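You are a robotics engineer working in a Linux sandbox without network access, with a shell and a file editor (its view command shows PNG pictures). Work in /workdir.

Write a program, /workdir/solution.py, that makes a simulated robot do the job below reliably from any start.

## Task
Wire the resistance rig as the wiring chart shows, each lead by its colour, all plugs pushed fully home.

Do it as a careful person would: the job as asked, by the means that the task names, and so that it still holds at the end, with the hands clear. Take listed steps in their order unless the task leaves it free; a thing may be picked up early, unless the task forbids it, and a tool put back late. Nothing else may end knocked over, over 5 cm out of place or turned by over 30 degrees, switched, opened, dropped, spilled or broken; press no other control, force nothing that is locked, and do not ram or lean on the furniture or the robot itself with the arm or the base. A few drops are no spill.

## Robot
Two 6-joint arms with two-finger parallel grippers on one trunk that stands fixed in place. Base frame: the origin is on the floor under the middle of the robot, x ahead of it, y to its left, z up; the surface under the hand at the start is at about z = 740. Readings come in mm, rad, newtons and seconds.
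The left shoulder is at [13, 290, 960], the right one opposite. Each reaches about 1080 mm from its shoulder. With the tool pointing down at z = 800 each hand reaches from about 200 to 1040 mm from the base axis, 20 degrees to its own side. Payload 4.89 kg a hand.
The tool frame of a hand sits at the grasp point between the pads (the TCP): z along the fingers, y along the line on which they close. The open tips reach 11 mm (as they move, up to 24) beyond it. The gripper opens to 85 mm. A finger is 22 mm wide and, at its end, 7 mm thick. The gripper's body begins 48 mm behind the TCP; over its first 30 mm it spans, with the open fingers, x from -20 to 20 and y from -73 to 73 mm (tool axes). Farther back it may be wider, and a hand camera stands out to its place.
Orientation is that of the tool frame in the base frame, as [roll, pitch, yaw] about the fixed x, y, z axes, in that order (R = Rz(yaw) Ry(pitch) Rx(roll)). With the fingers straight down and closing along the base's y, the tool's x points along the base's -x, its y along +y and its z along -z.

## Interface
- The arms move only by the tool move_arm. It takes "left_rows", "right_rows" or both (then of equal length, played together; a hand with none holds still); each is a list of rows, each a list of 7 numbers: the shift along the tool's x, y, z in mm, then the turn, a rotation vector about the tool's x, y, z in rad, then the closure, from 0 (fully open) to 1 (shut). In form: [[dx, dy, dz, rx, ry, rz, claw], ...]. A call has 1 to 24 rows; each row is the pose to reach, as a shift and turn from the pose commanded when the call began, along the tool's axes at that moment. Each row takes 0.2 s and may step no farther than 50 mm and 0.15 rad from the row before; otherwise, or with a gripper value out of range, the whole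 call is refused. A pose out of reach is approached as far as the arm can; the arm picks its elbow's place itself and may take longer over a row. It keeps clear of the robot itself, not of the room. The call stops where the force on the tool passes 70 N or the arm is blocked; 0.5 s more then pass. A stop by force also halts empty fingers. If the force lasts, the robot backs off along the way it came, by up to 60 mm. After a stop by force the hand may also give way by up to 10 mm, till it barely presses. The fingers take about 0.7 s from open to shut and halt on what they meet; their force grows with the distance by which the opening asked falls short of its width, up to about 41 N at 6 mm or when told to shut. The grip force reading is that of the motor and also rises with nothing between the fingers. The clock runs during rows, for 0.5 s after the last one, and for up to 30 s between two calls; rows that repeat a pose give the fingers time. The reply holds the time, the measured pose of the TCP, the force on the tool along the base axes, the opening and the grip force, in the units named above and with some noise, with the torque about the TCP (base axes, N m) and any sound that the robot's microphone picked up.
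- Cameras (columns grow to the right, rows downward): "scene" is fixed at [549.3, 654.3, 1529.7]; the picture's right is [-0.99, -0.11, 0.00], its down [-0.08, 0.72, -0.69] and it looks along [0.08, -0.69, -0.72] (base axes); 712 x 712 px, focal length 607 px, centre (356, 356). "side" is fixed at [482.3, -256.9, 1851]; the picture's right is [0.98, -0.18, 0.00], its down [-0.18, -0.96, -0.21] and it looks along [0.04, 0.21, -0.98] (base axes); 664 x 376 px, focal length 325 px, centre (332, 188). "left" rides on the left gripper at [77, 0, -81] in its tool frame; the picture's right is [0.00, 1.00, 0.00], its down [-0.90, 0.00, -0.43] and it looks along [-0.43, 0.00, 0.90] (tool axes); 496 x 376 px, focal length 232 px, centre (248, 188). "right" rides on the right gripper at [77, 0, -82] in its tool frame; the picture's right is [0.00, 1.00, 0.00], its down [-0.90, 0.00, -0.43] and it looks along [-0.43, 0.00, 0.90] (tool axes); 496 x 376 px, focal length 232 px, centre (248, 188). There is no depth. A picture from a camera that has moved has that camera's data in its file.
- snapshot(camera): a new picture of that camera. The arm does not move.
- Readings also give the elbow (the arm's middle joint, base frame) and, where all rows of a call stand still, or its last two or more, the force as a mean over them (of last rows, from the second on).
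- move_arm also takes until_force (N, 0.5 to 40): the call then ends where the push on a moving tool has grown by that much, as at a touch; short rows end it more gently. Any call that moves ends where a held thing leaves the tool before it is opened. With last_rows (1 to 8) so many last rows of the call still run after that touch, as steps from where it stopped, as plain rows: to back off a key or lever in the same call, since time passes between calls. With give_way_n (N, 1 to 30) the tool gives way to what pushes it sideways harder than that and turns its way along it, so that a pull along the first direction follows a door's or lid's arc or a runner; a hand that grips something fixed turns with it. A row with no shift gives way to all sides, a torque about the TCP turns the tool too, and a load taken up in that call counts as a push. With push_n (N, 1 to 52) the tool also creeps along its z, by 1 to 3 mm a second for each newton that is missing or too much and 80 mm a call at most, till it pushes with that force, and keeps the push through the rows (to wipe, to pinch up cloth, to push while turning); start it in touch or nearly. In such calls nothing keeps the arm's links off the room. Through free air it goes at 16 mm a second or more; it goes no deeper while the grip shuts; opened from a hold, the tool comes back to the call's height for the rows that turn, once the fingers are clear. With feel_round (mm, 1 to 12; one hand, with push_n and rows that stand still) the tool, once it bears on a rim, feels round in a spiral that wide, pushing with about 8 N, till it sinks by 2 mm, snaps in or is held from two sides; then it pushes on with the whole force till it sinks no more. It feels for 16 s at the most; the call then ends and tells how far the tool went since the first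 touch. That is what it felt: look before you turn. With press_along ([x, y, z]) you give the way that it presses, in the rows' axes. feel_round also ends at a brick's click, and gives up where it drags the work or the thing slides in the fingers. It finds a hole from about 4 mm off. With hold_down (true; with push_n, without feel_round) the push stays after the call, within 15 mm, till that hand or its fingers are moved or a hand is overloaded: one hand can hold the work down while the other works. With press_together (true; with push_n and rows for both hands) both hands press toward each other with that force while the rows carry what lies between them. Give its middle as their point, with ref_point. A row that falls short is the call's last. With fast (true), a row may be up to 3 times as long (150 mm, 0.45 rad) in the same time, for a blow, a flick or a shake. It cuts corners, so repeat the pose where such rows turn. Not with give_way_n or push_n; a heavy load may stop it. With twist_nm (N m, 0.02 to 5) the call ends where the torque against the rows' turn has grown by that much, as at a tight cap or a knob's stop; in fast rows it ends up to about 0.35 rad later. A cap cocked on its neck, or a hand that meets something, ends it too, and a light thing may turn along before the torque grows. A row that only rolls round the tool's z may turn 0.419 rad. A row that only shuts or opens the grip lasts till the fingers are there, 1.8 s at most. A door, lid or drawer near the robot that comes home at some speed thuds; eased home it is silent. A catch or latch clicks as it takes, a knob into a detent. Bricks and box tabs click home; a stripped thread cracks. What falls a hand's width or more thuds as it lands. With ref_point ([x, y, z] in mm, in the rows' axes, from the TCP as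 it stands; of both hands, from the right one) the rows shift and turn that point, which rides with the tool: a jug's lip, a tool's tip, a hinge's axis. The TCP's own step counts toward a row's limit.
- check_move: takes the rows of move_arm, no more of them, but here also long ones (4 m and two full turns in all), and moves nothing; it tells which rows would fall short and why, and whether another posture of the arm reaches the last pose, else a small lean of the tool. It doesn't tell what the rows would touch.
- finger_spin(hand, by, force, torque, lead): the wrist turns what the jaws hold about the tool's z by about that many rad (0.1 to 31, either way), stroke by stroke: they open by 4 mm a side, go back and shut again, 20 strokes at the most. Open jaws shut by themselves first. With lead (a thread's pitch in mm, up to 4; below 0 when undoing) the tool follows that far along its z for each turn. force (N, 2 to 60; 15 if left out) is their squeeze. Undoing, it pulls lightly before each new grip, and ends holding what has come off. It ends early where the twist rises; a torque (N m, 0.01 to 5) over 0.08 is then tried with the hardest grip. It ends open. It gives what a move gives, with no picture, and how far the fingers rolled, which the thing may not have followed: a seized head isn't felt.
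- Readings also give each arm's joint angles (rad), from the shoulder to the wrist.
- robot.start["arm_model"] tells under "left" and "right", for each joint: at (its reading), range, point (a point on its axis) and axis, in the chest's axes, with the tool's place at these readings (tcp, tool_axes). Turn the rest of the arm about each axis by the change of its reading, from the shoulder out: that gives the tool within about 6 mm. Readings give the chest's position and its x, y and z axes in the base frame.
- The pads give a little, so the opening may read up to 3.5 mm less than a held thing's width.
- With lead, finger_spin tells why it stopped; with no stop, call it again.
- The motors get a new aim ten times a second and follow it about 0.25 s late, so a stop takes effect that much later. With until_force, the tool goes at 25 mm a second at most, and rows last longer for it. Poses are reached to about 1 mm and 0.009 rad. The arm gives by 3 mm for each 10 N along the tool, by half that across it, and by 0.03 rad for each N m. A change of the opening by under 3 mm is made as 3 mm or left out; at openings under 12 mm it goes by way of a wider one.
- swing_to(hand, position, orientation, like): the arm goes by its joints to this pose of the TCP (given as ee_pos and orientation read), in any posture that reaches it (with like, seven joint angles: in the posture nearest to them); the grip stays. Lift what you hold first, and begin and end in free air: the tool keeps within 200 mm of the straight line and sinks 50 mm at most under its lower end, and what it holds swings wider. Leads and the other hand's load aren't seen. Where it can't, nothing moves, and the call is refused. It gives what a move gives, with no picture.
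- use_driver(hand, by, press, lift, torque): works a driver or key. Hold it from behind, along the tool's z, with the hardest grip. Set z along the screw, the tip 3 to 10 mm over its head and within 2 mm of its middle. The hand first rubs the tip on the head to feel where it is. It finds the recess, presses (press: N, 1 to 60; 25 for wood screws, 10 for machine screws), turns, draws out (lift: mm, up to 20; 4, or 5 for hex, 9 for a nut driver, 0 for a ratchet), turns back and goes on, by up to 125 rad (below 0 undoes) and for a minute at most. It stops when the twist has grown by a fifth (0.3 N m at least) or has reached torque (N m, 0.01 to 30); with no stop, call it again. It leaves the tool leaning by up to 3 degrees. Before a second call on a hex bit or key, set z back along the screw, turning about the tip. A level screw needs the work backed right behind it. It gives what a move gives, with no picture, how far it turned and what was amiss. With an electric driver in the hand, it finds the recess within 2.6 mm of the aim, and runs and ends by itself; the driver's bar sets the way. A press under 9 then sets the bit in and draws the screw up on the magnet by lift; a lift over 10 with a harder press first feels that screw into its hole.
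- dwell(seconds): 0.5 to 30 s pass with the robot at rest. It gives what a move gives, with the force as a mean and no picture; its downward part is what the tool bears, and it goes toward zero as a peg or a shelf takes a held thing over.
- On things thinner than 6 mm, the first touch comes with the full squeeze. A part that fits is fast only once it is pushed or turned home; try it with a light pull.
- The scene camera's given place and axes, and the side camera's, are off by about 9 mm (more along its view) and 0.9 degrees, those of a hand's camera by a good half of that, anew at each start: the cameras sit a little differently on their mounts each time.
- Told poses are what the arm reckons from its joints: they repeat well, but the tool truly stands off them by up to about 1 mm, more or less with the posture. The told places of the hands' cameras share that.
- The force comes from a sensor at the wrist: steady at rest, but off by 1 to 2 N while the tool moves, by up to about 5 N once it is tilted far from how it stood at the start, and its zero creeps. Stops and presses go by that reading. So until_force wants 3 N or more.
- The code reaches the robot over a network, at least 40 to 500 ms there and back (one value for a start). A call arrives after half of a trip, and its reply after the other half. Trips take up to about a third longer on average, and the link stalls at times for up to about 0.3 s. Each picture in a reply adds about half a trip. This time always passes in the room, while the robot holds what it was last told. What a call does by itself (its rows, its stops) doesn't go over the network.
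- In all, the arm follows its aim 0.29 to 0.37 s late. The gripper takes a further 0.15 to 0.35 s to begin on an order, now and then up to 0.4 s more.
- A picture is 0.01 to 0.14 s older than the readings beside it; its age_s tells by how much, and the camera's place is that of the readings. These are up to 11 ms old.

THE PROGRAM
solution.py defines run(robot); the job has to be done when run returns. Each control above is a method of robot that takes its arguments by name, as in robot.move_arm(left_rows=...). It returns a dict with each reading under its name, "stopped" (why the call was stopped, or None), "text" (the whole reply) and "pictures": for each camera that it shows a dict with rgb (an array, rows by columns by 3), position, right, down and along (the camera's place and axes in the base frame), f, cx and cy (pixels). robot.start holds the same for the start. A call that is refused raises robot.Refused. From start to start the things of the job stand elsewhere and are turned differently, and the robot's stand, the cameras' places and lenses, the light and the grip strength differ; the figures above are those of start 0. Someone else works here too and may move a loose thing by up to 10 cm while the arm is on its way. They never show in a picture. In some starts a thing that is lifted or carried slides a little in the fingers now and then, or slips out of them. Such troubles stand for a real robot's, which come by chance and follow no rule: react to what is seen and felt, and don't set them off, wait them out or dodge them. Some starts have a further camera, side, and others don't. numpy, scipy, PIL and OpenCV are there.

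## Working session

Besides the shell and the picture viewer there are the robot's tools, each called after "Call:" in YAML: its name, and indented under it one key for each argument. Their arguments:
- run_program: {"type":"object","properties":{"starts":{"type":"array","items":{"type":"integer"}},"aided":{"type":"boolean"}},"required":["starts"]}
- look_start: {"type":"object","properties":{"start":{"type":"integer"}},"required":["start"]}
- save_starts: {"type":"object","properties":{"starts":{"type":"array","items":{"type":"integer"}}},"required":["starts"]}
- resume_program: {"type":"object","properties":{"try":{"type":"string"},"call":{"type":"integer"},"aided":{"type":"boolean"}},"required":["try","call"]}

Start 0 reads:
clock: 0.0
left_ee_pos: [551.4, 100.4, 1030.4]
left_orientation: [3.142, -0.002, 3.141]
left_contact_force: [0.0, 0.0, 0.0]
left_ft_torque: [0.0, 0.0, 0.0]
left_grip_width: 85.1
left_finger_force: 0.0
left_joint angles: [0.346, 0.218, 0.0, 1.616, 1.834, 1.571, 0.346]
left_elbow: [144.1, 382.1, 1375.2]
right_ee_pos: [572.5, -430.0, 1081.0]
right_orientation: [3.14, 0.002, -3.142]
right_contact_force: [0.0, 0.0, 0.0]
right_ft_torque: [0.0, 0.0, 0.0]
right_grip_width: 85.1
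right_finger_force: 0.0
right_joint angles: [-0.284, 0.017, 0.0, 1.712, 1.73, 1.569, -0.284]
right_elbow: [68.9, -415.0, 1385.0]
chest position: [-0.1, -0.0, 959.9]
chest axes: [[1.0, 0.0, 0.0], [0.0, 1.0, 0.0], [0.0, 0.0, 1.0]]
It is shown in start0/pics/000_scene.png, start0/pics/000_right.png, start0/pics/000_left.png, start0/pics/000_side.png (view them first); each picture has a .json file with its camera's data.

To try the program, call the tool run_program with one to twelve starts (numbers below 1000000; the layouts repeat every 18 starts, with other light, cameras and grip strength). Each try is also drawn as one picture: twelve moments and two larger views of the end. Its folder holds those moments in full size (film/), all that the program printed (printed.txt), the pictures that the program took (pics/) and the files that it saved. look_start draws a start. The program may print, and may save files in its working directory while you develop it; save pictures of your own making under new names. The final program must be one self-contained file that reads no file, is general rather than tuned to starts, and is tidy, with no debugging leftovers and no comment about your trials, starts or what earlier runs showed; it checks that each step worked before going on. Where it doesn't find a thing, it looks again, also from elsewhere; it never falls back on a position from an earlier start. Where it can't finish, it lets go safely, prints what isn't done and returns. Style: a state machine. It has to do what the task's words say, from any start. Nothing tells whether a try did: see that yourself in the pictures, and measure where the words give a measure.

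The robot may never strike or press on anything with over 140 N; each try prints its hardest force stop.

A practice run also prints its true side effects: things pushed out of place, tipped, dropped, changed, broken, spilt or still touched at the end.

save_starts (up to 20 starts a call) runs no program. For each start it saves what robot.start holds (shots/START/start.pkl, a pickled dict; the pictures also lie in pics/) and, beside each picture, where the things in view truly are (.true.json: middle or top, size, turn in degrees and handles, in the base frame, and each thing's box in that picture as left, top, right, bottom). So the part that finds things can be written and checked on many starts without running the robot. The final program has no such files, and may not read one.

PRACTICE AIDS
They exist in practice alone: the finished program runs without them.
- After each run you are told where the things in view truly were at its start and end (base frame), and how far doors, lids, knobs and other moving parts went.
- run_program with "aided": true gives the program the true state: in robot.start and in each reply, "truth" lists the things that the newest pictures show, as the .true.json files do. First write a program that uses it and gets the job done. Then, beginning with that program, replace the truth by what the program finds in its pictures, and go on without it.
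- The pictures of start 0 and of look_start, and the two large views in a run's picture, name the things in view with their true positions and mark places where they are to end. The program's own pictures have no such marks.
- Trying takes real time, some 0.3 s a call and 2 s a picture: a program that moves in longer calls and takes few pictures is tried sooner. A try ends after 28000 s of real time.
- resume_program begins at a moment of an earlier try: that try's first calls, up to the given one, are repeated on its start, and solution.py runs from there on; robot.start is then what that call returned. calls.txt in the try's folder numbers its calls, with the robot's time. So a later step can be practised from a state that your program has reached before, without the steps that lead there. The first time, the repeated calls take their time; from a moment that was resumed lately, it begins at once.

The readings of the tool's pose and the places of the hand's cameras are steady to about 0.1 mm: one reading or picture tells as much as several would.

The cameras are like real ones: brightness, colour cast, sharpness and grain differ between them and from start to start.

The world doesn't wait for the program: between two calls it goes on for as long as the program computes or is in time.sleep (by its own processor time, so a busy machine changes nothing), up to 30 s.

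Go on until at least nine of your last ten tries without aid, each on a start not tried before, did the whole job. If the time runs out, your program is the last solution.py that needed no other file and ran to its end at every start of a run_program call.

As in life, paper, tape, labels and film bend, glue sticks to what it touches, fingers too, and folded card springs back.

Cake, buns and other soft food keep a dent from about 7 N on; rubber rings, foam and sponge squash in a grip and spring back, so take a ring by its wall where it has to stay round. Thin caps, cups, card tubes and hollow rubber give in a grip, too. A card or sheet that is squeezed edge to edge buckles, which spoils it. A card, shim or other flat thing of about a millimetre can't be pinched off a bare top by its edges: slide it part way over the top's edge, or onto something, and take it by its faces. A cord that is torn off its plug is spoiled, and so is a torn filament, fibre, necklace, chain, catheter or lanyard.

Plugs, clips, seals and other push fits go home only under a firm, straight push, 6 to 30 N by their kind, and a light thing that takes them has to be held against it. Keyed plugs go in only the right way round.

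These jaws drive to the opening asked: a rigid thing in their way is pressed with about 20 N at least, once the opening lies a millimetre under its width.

```bash
cd /workdir; ls -laR . | head -60; for f in start0/pics/*.json; do echo $f; cat $f; echo; done; nproc; free -g; python3 -c "import cv2, scipy, numpy; print(cv2.__version__, scipy.__version__, numpy.__version__)"
```

```text
.:
total 16
drwxr-xr-x  4 agent agent 4096 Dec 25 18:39 .
drwxr-xr-x 22 root  root  4096 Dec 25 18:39 ..
drwxr-xr-x  2 agent agent 4096 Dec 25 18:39 pics
drwxr-xr-x  3 agent agent 4096 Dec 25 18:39 start0

./pics:
total 8
drwxr-xr-x 2 agent agent 4096 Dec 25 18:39 .
drwxr-xr-x 4 agent agent 4096 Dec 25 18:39 ..

./start0:
total 12
drwxr-xr-x 3 agent agent 4096 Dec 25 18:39 .
drwxr-xr-x 4 agent agent 4096 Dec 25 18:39 ..
drwxr-xr-x 2 agent agent 4096 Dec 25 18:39 pics

./start0/pics:
total 1600
drwxr-xr-x 2 agent agent   4096 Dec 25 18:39 .
drwxr-xr-x 3 agent agent   4096 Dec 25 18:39 ..
-rw-r--r-- 1 agent agent    189 Jan  1  1970 000_left.json
-rw-r--r-- 1 agent agent 302645 Jan  1  1970 000_left.png
-rw-r--r-- 1 agent agent    195 Jan  1  1970 000_right.json
-rw-r--r-- 1 agent agent 219999 Jan  1  1970 000_right.png
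-rw-r--r-- 1 agent agent    196 Jan  1  1970 000_scene.json
-rw-r--r-- 1 agent agent 664926 Jan  1  1970 000_scene.png
-rw-r--r-- 1 agent agent    197 Jan  1  1970 000_side.json
-rw-r--r-- 1 agent agent 418005 Jan  1  1970 000_side.png
start0/pics/000_left.json
{"position": [473.5, 100.7, 1112.8], "right": [-0.0003, 1.0, 0.0005], "down": [0.9032, 0.0, 0.4293], "along": [0.4293, 0.0006, -0.9032], "f": 231.7, "cx": 248.0, "cy": 188.0, "age_s": 0.11}
start0/pics/000_right.json
{"position": [494.7, -430.7, 1162.7], "right": [-0.0005, 1.0, 0.0017], "down": [0.9023, -0.0003, 0.4313], "along": [0.4313, 0.0017, -0.9023], "f": 231.7, "cx": 248.0, "cy": 188.0, "age_s": 0.134}
start0/pics/000_scene.json
{"position": [549.3, 654.3, 1529.7], "right": [-0.9939, -0.1103, 0.0], "down": [-0.0797, 0.718, -0.6914], "along": [0.0763, -0.6872, -0.7225], "f": 606.6, "cx": 356.0, "cy": 356.0, "age_s": 0.134}
start0/pics/000_side.json
{"position": [482.3, -256.9, 1851.0], "right": [0.9831, -0.1828, 0.0], "down": [-0.1788, -0.9614, -0.2092], "along": [0.0383, 0.2057, -0.9779], "f": 324.7, "cx": 332.0, "cy": 188.0, "age_s": 0.118}
2
               total        used        free      shared  buff/cache   available
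Mem:               3           0           3           0           0           3
Swap:              0           0           0
4.12.0 1.16.1 2.3.5
```

View /workdir/start0/pics/000_scene.png

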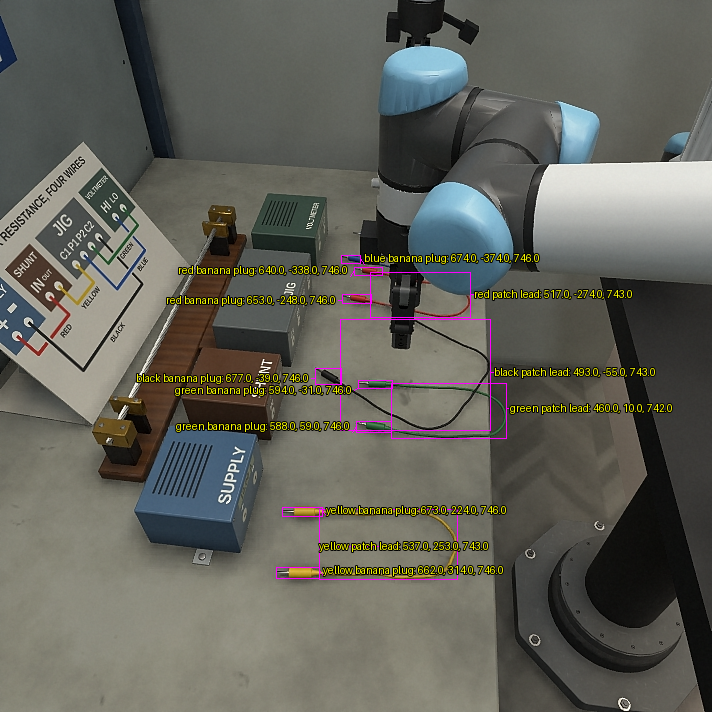

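View /workdir/start0/pics/000_left.png

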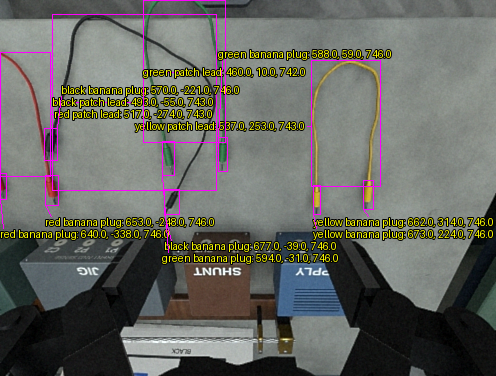

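View /workdir/start0/pics/000_right.png

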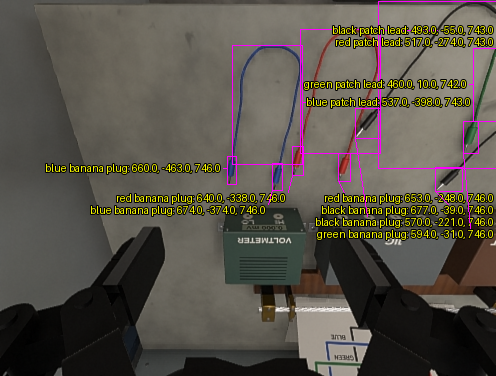

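View /workdir/start0/pics/000_side.png

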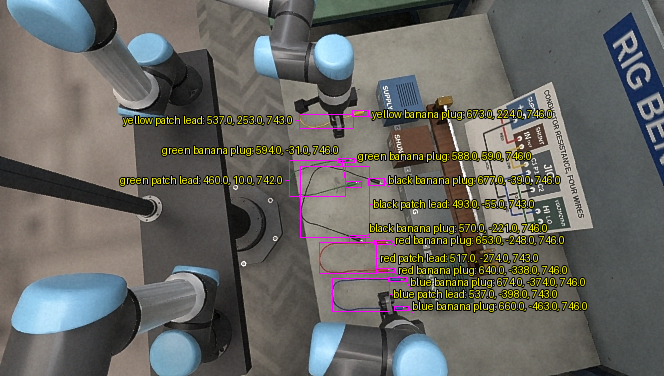

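Call:
save_starts:
  starts: [0,1,2,3,4,5,6,7,8,9,10,11,12,13,14,15,16,17]

```text
shots/0: start.pkl, pics/000_scene.true.json, pics/000_right.true.json, pics/000_left.true.json, pics/000_side.true.json
shots/1: start.pkl, pics/000_scene.true.json, pics/000_right.true.json, pics/000_left.true.json, pics/000_side.true.json
shots/2: start.pkl, pics/000_scene.true.json, pics/000_right.true.json, pics/000_left.true.json, pics/000_side.true.json
shots/3: start.pkl, pics/000_scene.true.json, pics/000_right.true.json, pics/000_left.true.json, pics/000_side.true.json
shots/4: start.pkl, pics/000_scene.true.json, pics/000_right.true.json, pics/000_left.true.json, pics/000_side.true.json
shots/5: start.pkl, pics/000_scene.true.json, pics/000_right.true.json, pics/000_left.true.json, pics/000_side.true.json
shots/6: start.pkl, pics/000_scene.true.json, pics/000_right.true.json, pics/000_left.true.json, pics/000_side.true.json
shots/7: start.pkl, pics/000_scene.true.json, pics/000_right.true.json, pics/000_left.true.json, pics/000_side.true.json
shots/8: start.pkl, pics/000_scene.true.json, pics/000_right.true.json, pics/000_left.true.json, pics/000_side.true.json
shots/9: start.pkl, pics/000_scene.true.json, pics/000_right.true.json, pics/000_left.true.json, pics/000_side.true.json
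shots/10: start.pkl, pics/000_scene.true.json, pics/000_right.true.json, pics/000_left.true.json, pics/000_side.true.json
shots/11: start.pkl, pics/000_scene.true.json, pics/000_right.true.json, pics/000_left.true.json, pics/000_side.true.json
shots/12: start.pkl, pics/000_scene.true.json, pics/000_right.true.json, pics/000_left.true.json, pics/000_side.true.json
shots/13: start.pkl, pics/000_scene.true.json, pics/000_right.true.json, pics/000_left.true.json, pics/000_side.true.json
shots/14: start.pkl, pics/000_scene.true.json, pics/000_right.true.json, pics/000_left.true.json, pics/000_side.true.json
shots/15: start.pkl, pics/000_scene.true.json, pics/000_right.true.json, pics/000_left.true.json, pics/000_side.true.json
shots/16: start.pkl, pics/000_scene.true.json, pics/000_right.true.json, pics/000_left.true.json, pics/000_side.true.json
shots/17: start.pkl, pics/000_scene.true.json, pics/000_right.true.json, pics/000_left.true.json, pics/000_side.true.json
```

```bash
cd /workdir; ls shots/0 shots/0/pics; cat shots/0/pics/000_scene.true.json; echo; python3 -c "
import pickle
s=pickle.load(open('shots/0/start.pkl','rb'))
for k,v in s.items():
    if k=='pictures':
        for c,p in v.items(): print(c,{a:(b if a!='rgb' else b.shape) for a,b in p.items()})
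    else: print(k,':',v)
"
```

```text
shots/0:
pics
start.pkl

shots/0/pics:
000_left.json
000_left.png
000_left.true.json
000_right.json
000_right.png
000_right.true.json
000_scene.json
000_scene.png
000_scene.true.json
000_side.json
000_side.png
000_side.true.json
{"time_s": 0.0, "things": [{"name": "red patch lead", "centre": [517.0, -274.0, 743.0], "corners": [[613.0, -334.0, 746.0], [626.0, -244.0, 746.0], [453.0, -232.0, 742.0], [441.0, -298.0, 742.0]], "top_z": 746.0, "box": [370, 272, 470, 317]}, {"name": "red banana plug", "centre": [653.0, -248.0, 746.0], "size": [13.0, 13.0, 58.0], "yaw": -98.0, "tilt": 90, "foot_top_z": [740.0, 753.0], "box": [342, 294, 371, 303]}, {"name": "red banana plug", "centre": [640.0, -338.0, 746.0], "size": [13.0, 13.0, 58.0], "yaw": -98.0, "tilt": 90, "foot_top_z": [740.0, 753.0], "box": [354, 267, 382, 275]}, {"name": "yellow patch lead", "centre": [537.0, 253.0, 743.0], "corners": [[472.0, 213.0, 742.0], [646.0, 221.0, 746.0], [635.0, 311.0, 746.0], [466.0, 283.0, 742.0]], "top_z": 746.0, "box": [319, 509, 457, 579]}, {"name": "yellow banana plug", "centre": [662.0, 314.0, 746.0], "size": [13.0, 13.0, 58.0], "yaw": -83.0, "tilt": 90, "foot_top_z": [740.0, 753.0], "box": [276, 567, 319, 578]}, {"name": "yellow banana plug", "centre": [673.0, 224.0, 746.0], "size": [13.0, 13.0, 58.0], "yaw": -83.0, "tilt": 90, "foot_top_z": [740.0, 753.0], "box": [282, 507, 322, 516]}, {"name": "black patch lead", "centre": [493.0, -55.0, 743.0], "corners": [[547.0, -208.0, 746.0], [653.0, -26.0, 746.0], [492.0, 49.0, 742.0], [399.0, -111.0, 743.0]], "top_z": 746.0, "box": [340, 319, 490, 430]}, {"name": "black banana plug", "centre": [677.0, -39.0, 746.0], "size": [13.0, 13.0, 58.0], "yaw": -120.0, "tilt": 90, "foot_top_z": [740.0, 753.0], "box":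 [315, 368, 341, 384]}, {"name": "black banana plug", "centre": [570.0, -221.0, 746.0], "size": [13.0, 13.0, 58.0], "yaw": -120.0, "tilt": 90, "foot_top_z": [739.0, 754.0]}, {"name": "blue patch lead", "centre": [537.0, -398.0, 743.0], "corners": [[633.0, -459.0, 746.0], [647.0, -370.0, 746.0], [471.0, -350.0, 742.0], [459.0, -416.0, 742.0]], "top_z": 746.0}, {"name": "blue banana plug", "centre": [674.0, -374.0, 746.0], "size": [13.0, 13.0, 58.0], "yaw": -99.0, "tilt": 90, "foot_top_z": [740.0, 753.0], "box": [341, 255, 360, 263]}, {"name": "blue banana plug", "centre": [660.0, -463.0, 746.0], "size": [13.0, 13.0, 58.0], "yaw": -99.0, "tilt": 90, "foot_top_z": [740.0, 753.0]}, {"name": "green patch lead", "centre": [460.0, 10.0, 742.0], "corners": [[390.0, -26.0, 742.0], [567.0, -33.0, 746.0], [561.0, 61.0, 746.0], [387.0, 40.0, 742.0]], "top_z": 746.0, "box": [391, 383, 506, 438]}, {"name": "green banana plug", "centre": [588.0, 59.0, 746.0], "size": [13.0, 13.0, 58.0], "yaw": -96.0, "tilt": 90, "foot_top_z": [740.0, 753.0], "box": [356, 421, 391, 432]}, {"name": "green banana plug", "centre": [594.0, -31.0, 746.0], "size": [13.0, 13.0, 58.0], "yaw": -86.0, "tilt": 90, "foot_top_z": [740.0, 753.0], "box": [358, 380, 392, 388]}]}
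stopped : None
text : clock: 0.0
left_ee_pos: [551.4, 100.4, 1030.4]
left_orientation: [3.142, -0.002, 3.141]
left_contact_force: [0.0, 0.0, 0.0]
left_ft_torque: [0.0, 0.0, 0.0]
left_grip_width: 85.1
left_finger_force: 0.0
left_joint angles: [0.346, 0.218, 0.0, 1.616, 1.834, 1.571, 0.346]
left_elbow: [144.1, 382.1, 1375.2]
right_ee_pos: [572.5, -430.0, 1081.0]
right_orientation: [3.14, 0.002, -3.142]
right_contact_force: [0.0, 0.0, 0.0]
right_ft_torque: [0.0, 0.0, 0.0]
right_grip_width: 85.1
right_finger_force: 0.0
right_joint angles: [-0.284, 0.017, 0.0, 1.712, 1.73, 1.569, -0.284]
right_elbow: [68.9, -415.0, 1385.0]
chest position: [-0.1, -0.0, 959.9]
chest axes: [[1.0, 0.0, 0.0], [0.0, 1.0, 0.0], [0.0, 0.0, 1.0]]
clock : 0.0
left_ee_pos : [551.4, 100.4, 1030.4]
left_orientation : [3.142, -0.002, 3.141]
left_contact_force : [0.0, 0.0, 0.0]
left_ft_torque : [0.0, 0.0, 0.0]
left_grip_width : 85.1
left_finger_force : 0.0
left_joint angles : [0.346, 0.218, 0.0, 1.616, 1.834, 1.571, 0.346]
left_elbow : [144.1, 382.1, 1375.2]
right_ee_pos : [572.5, -430.0, 1081.0]
right_orientation : [3.14, 0.002, -3.142]
right_contact_force : [0.0, 0.0, 0.0]
right_ft_torque : [0.0, 0.0, 0.0]
right_grip_width : 85.1
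right_finger_force : 0.0
right_joint angles : [-0.284, 0.017, 0.0, 1.712, 1.73, 1.569, -0.284]
right_elbow : [68.9, -415.0, 1385.0]
chest position : [-0.1, -0.0, 959.9]
chest axes : [[1.0, 0.0, 0.0], [0.0, 1.0, 0.0], [0.0, 0.0, 1.0]]
scene {'position': array([ 549.3,  654.3, 1529.7]), 'right': array([-0.9939, -0.1103,  0.    ]), 'down': array([-0.0797,  0.718 , -0.6914]), 'along': array([ 0.0763, -0.6872, -0.7225]), 'f': 606.6, 'cx': 356.0, 'cy': 356.0, 'age_s': 0.134, 'rgb': (712, 712, 3)}
right {'position': array([ 494.7, -430.7, 1162.7]), 'right': array([-5.0e-04,  1.0e+00,  1.7e-03]), 'down': array([ 9.023e-01, -3.000e-04,  4.313e-01]), 'along': array([ 0.4313,  0.0017, -0.9023]), 'f': 231.7, 'cx': 248.0, 'cy': 188.0, 'age_s': 0.134, 'rgb': (376, 496, 3)}
left {'position': array([ 473.5,  100.7, 1112.8]), 'right': array([-3.e-04,  1.e+00,  5.e-04]), 'down': array([0.9032, 0.    , 0.4293]), 'along': array([ 4.293e-01,  6.000e-04, -9.032e-01]), 'f': 231.7, 'cx': 248.0, 'cy': 188.0, 'age_s': 0.11, 'rgb': (376, 496, 3)}
side {'position': array([ 482.3, -256.9, 1851. ]), 'right': array([ 0.9831, -0.1828,  0.    ]), 'down': array([-0.1788, -0.9614, -0.2092]), 'along': array([ 0.0383,  0.2057, -0.9779]), 'f': 324.7, 'cx': 332.0, 'cy': 188.0, 'age_s': 0.118, 'rgb': (376, 664, 3)}
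arm_model : {'left': {'at': [0.34575, 0.21886, 0.0, 1.616, 1.83399, 1.57027, 0.34627], 'range': [[-2.96706, 2.96706], [-1.65806, 1.95477], [0.0, 0.0], [0.03491, 2.86234], [-1.15192, 4.76475], [-2.96706, 2.96706], [-3.05433, 3.05433]], 'point': [[60.0, 420.0, 0.0], [13.2, 290.2, 0.0], [13.2, 290.2, 0.0], [144.5, 382.1, 414.9], [500.5, 253.9, 312.5], [457.4, 134.4, 312.5], [551.4, 100.5, 212.4]], 'axis': [[0.0, 0.0, -1.0], [0.3388, 0.9408, 0.0], [0.0, 0.0, 0.0], [0.3388, 0.9408, 0.0], [-0.3388, -0.9408, 0.0], [0.9408, -0.3388, -0.0011], [0.0012, 0.0001, 1.0]], 'slides': [False, False, False, False, False, False, False], 'tcp': [551.3, 100.5, 70.3], 'tool_axes': [[-1.0, -0.0006, 0.0012], [-0.0006, 1.0, -0.0001], [-0.0012, -0.0001, -1.0]]}, 'right': {'at': [-0.28431, 0.01728, 0.0, 1.71217, 1.73032, 1.56957, -0.28501], 'range': [[-2.96706, 2.96706], [-1.65806, 1.95477], [0.0, 0.0], [0.03491, 2.86234], [-1.15192, 4.76475], [-2.96706, 2.96706], [-3.05433, 3.05433]], 'point': [[60.0, -420.0, 0.0], [98.7, -287.5, 0.0], [98.7, -287.5, 0.0], [69.0, -415.4, 424.9], [440.6, -523.9, 363.0], [476.2, -402.0, 363.0], [572.3, -430.0, 263.0]], 'axis': [[0.0, 0.0, 1.0], [0.2806, 0.9598, 0.0], [0.0, 0.0, 0.0], [0.2806, 0.9598, 0.0], [-0.2806, -0.9598, 0.0], [-0.9598, 0.2806, -0.0007], [0.001, 0.0009, -1.0]], 'slides': [False, False, False, False, False, False, False], 'tcp': [572.4, -429.9, 121.0], 'tool_axes': [[-1.0, -0.0007, -0.001], [-0.0007, 1.0, 0.0009], [0.001, 0.0009, -1.0]]}}
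```

```bash
cd /workdir; mkdir -p my; cat > my/mont.py <<'E'
import sys
from PIL import Image, ImageDraw
def mont(files,out,cols,scale=1.0,labels=None):
    ims=[Image.open(f).convert('RGB') if isinstance(f,str) else Image.fromarray(f) for f in files]
    ims=[i.resize((int(i.width*scale),int(i.height*scale)),Image.LANCZOS) for i in ims]
    w=max(i.width for i in ims);h=max(i.height for i in ims)
    rows=(len(ims)+cols-1)//cols
    M=Image.new('RGB',(w*cols,h*rows))
    d=ImageDraw.Draw(M)
    for k,i in enumerate(ims):
        M.paste(i,((k%cols)*w,(k//cols)*h))
        t=labels[k] if labels else (files[k][-32:] if isinstance(files[k],str) else str(k))
        d.text(((k%cols)*w+3,(k//cols)*h+3),t,fill=(255,255,0))
    M.save(out)
if __name__=='__main__':
    mont(sys.argv[4:],sys.argv[1],int(sys.argv[2]),float(sys.argv[3]))
E
python3 my/mont.py my/a.png 3 0.9 shots/{0,1,2,3,4,5}/pics/000_scene.png
python3 my/mont.py my/b.png 3 0.9 shots/{6,7,8,9,10,11}/pics/000_scene.png
python3 my/mont.py my/c.png 3 0.9 shots/{12,13,14,15,16,17}/pics/000_scene.png
```

```text
(no output)
```

View /workdir/my/a.png

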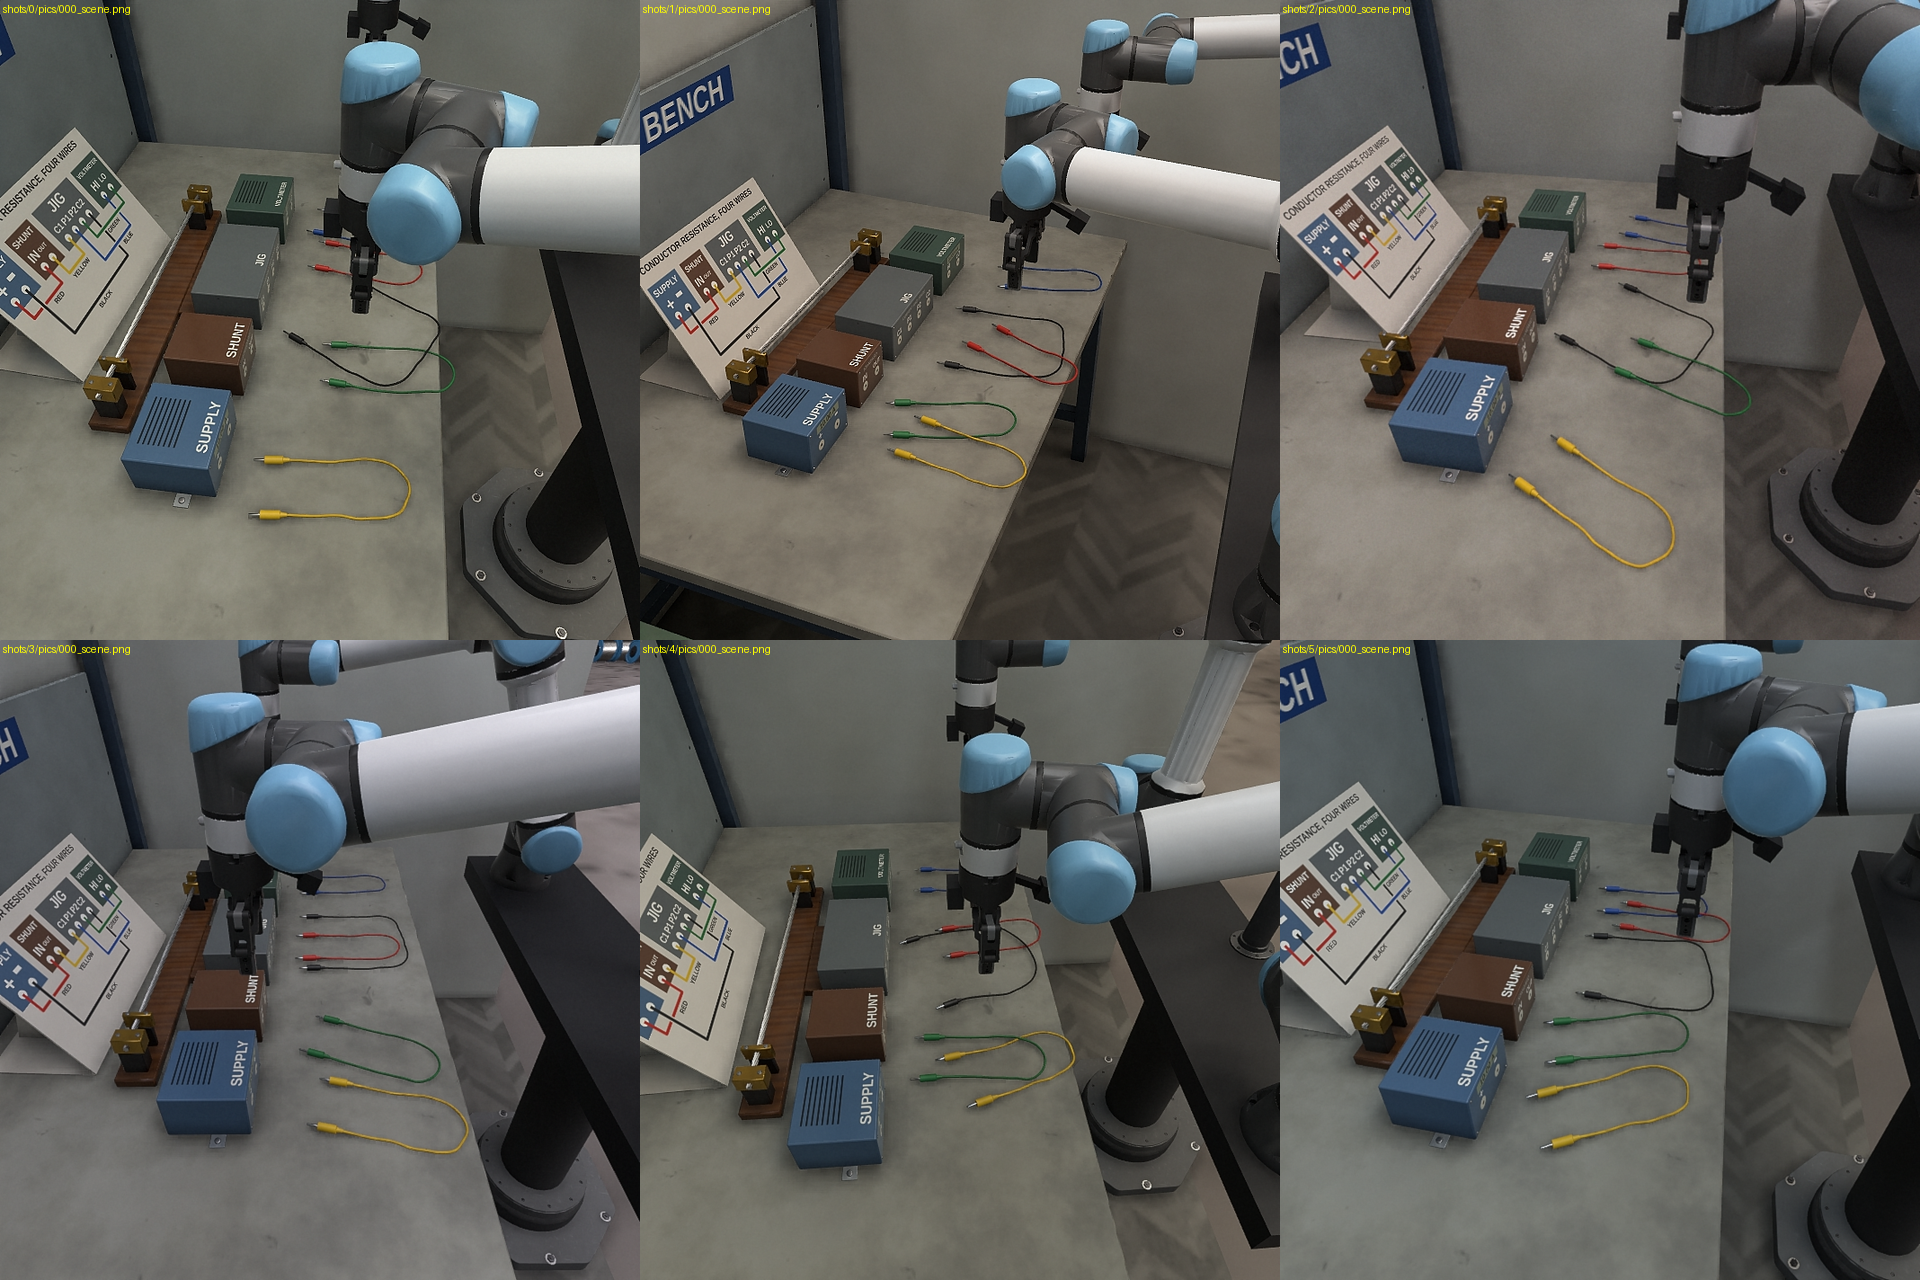

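View /workdir/my/b.png

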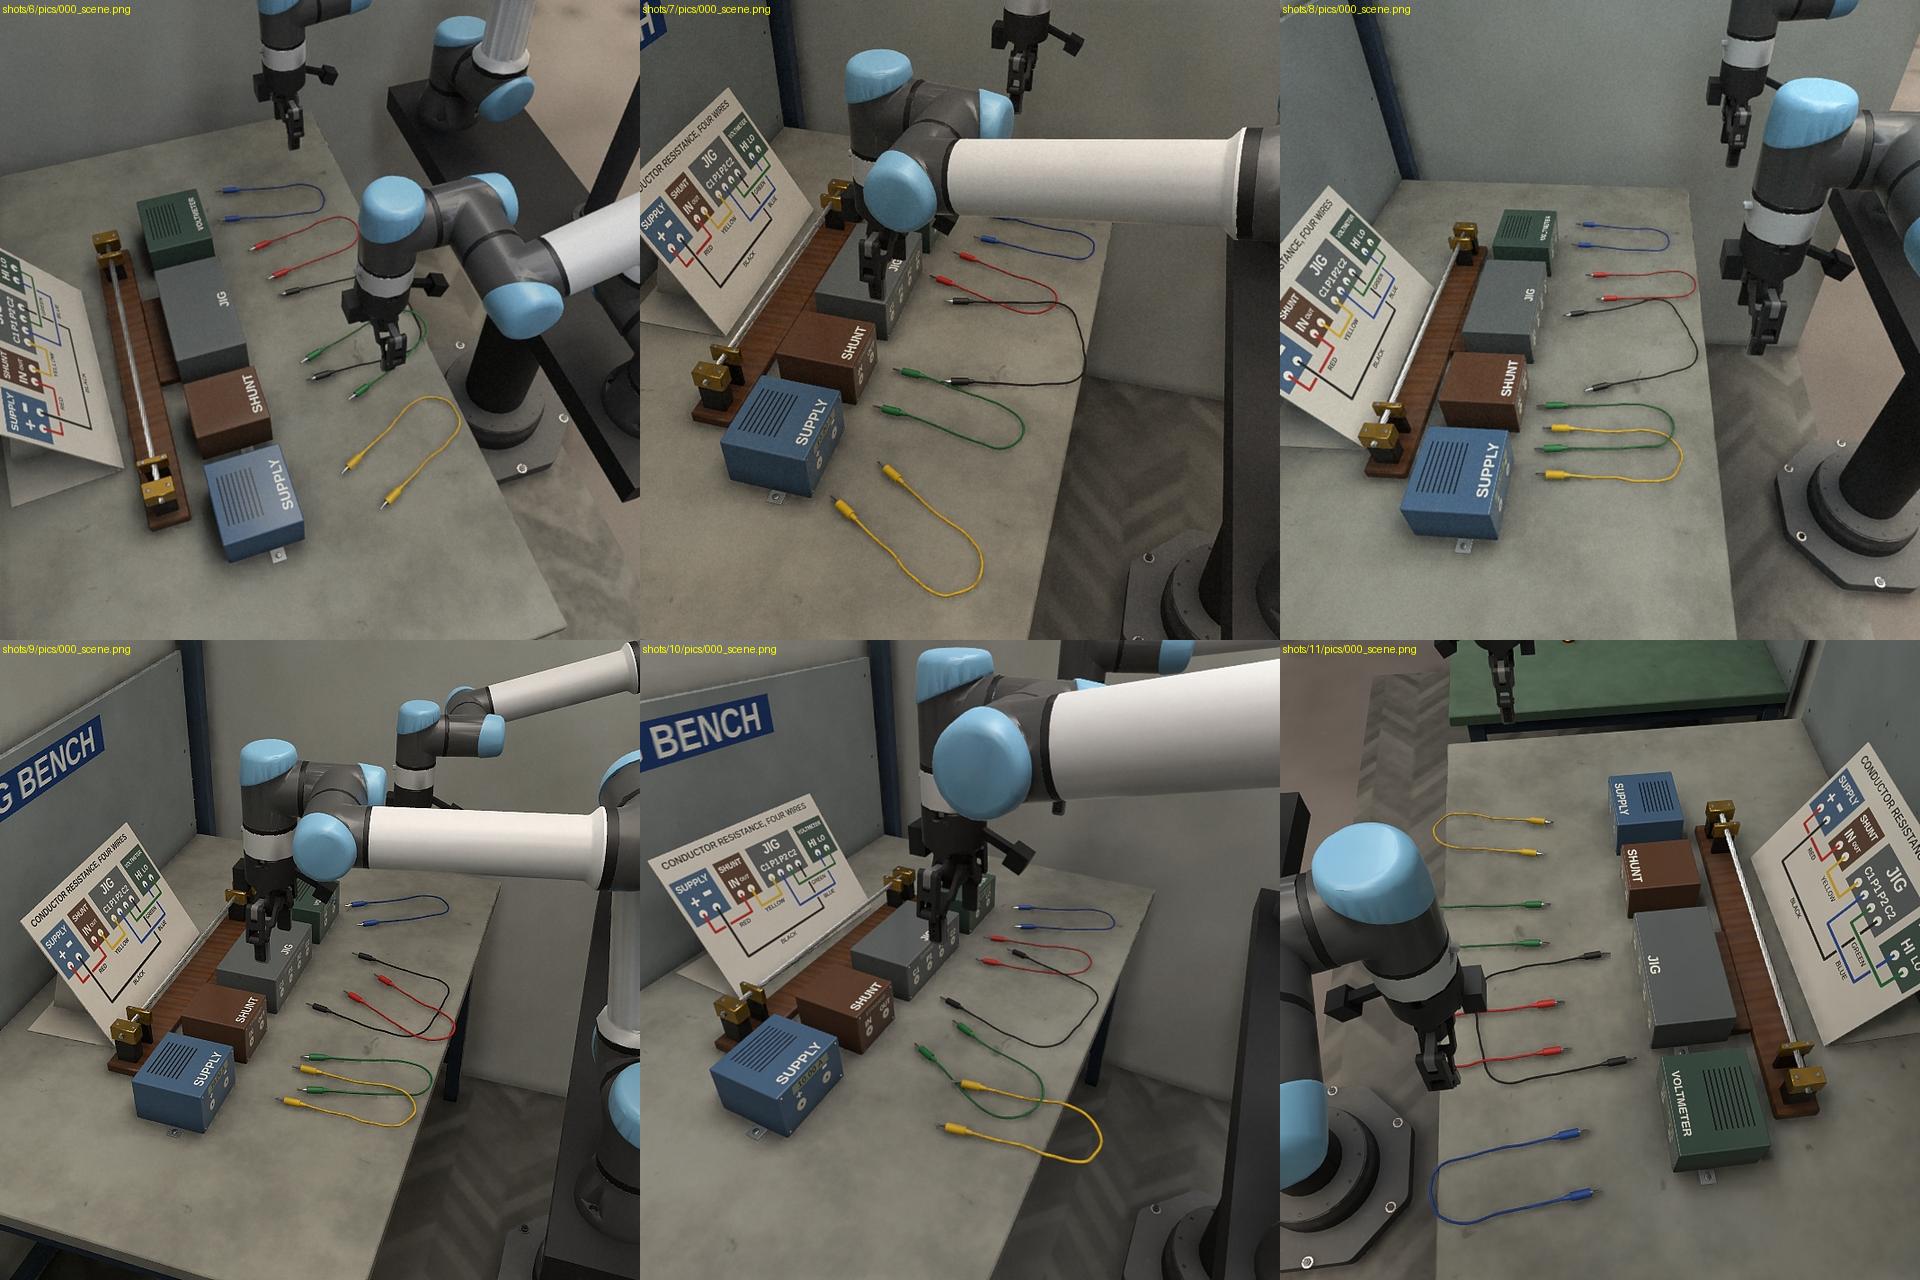

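View /workdir/my/c.png

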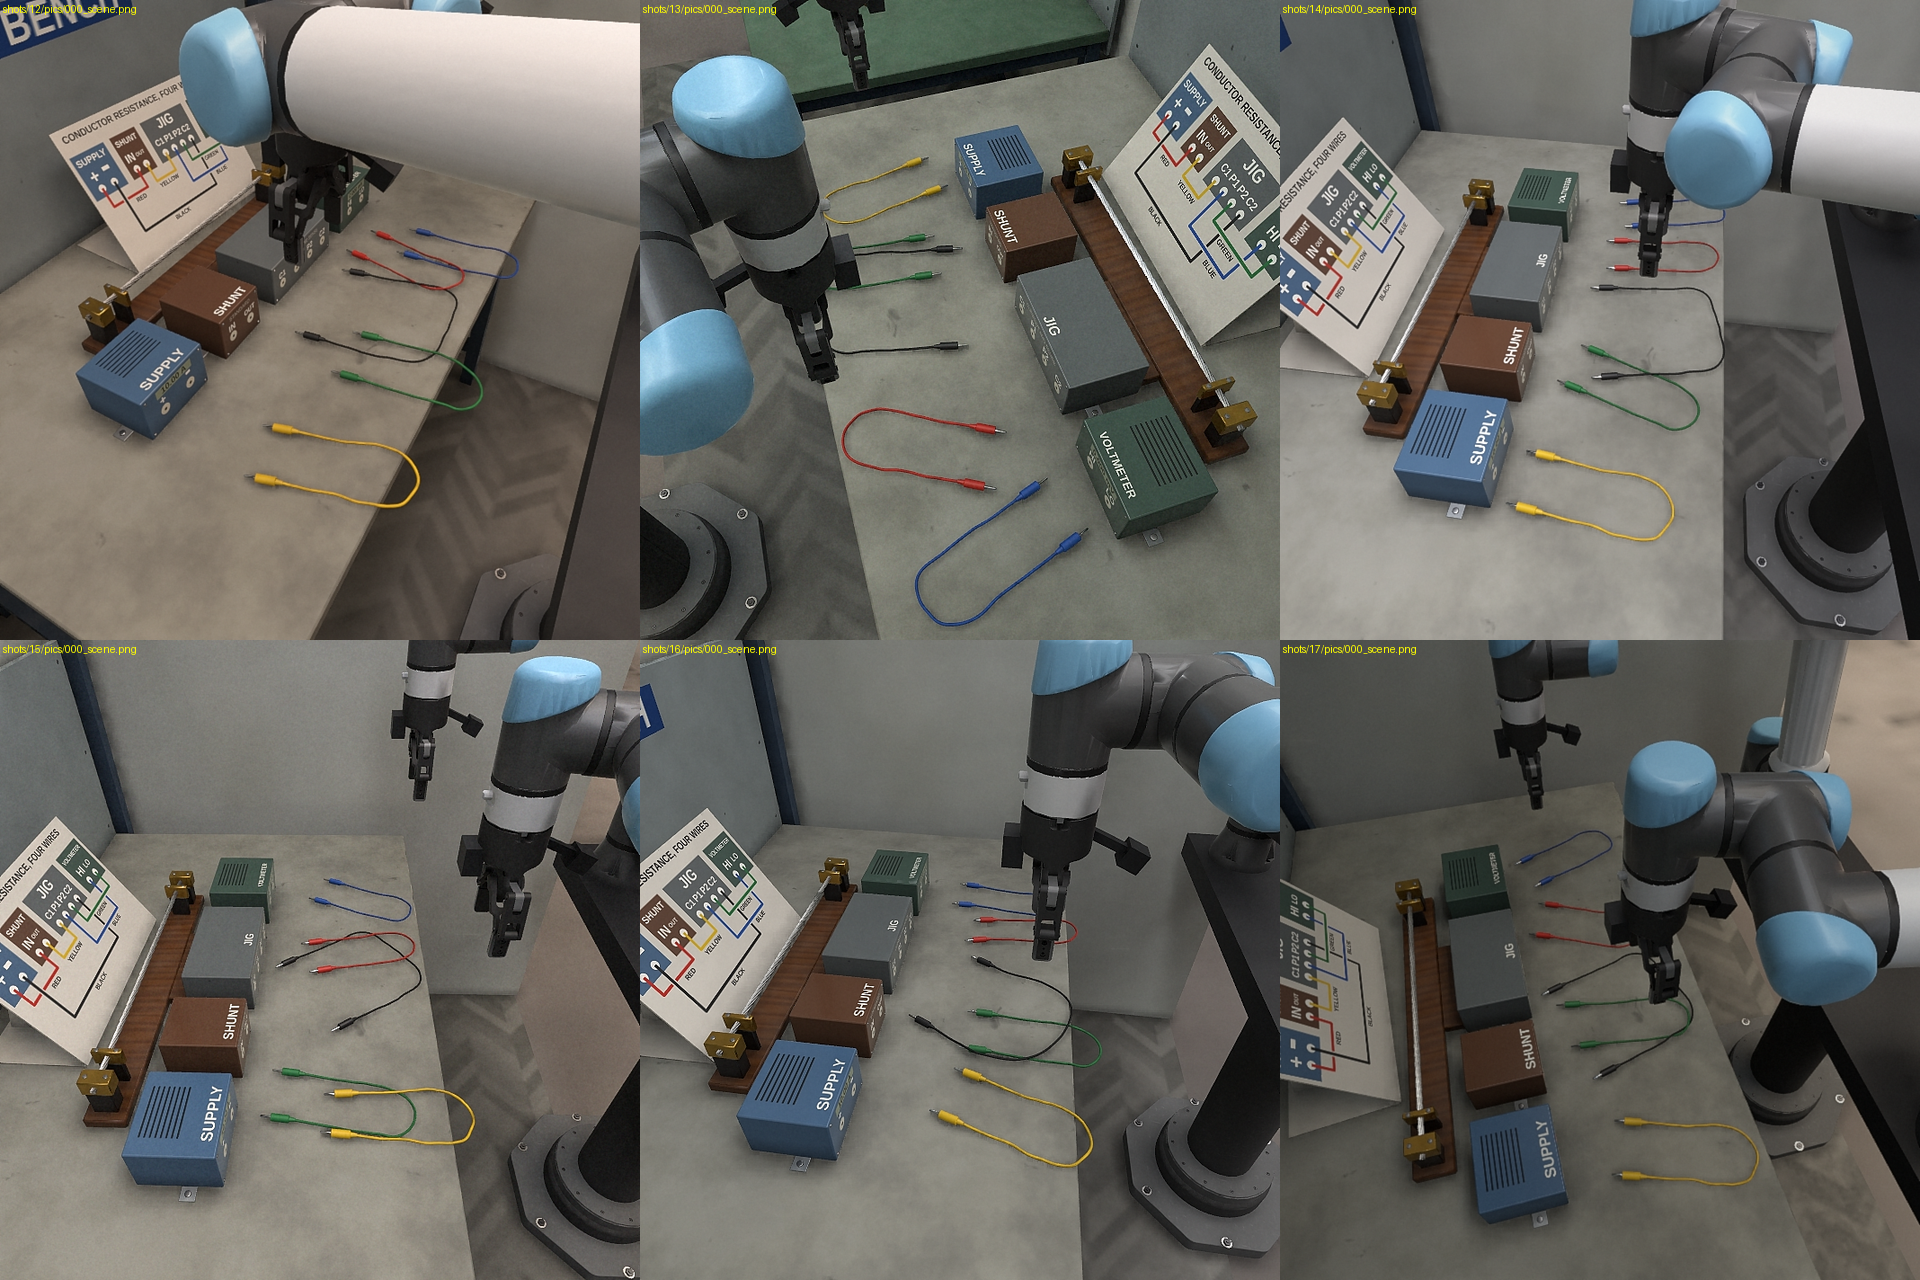

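```bash
cd /workdir; cat > my/chart.py <<'E'
import pickle,numpy as np,cv2,sys
sys.path.insert(0,'my')
from mont import mont
def proj(p,P):
    d=P-p['position'];z=d@p['along']
    return np.stack([p['cx']+p['f']*(d@p['right'])/z,p['cy']+p['f']*(d@p['down'])/z],-1)
ims=[]
for s in range(18):
    st=pickle.load(open(f'shots/{s}/start.pkl','rb'))
    p=st['scene']
    print(s,st['left_ee_pos'],st['right_ee_pos'],st['left_orientation'],st['chest position'],[(c,st[c]['rgb'].shape,st[c]['f']) for c in ('scene','left','right','side') if c in st], np.round(p['position']))
    u,v=np.meshgrid(np.linspace(300,-400,640),np.linspace(380,-40,384))
    P=np.stack([1020+v*0.6,u,745+v*0.8],-1)
    q=proj(p,P).astype(np.float32)
    ims.append(cv2.remap(p['rgb'],q[...,0],q[...,1],cv2.INTER_CUBIC))
mont(ims[:9],'my/a.png',3);mont(ims[9:],'my/b.png',3)
E
python3 my/chart.py; python3 my/mont.py my/c.png 4 1 shots/{0,1,2,3,4,5}/pics/000_{right,left}.png
```

```text
Traceback (most recent call last):
  File "/workdir/my/chart.py", line 10, in <module>
    p=st['scene']
      ~~^^^^^^^^^
KeyError: 'scene'
```

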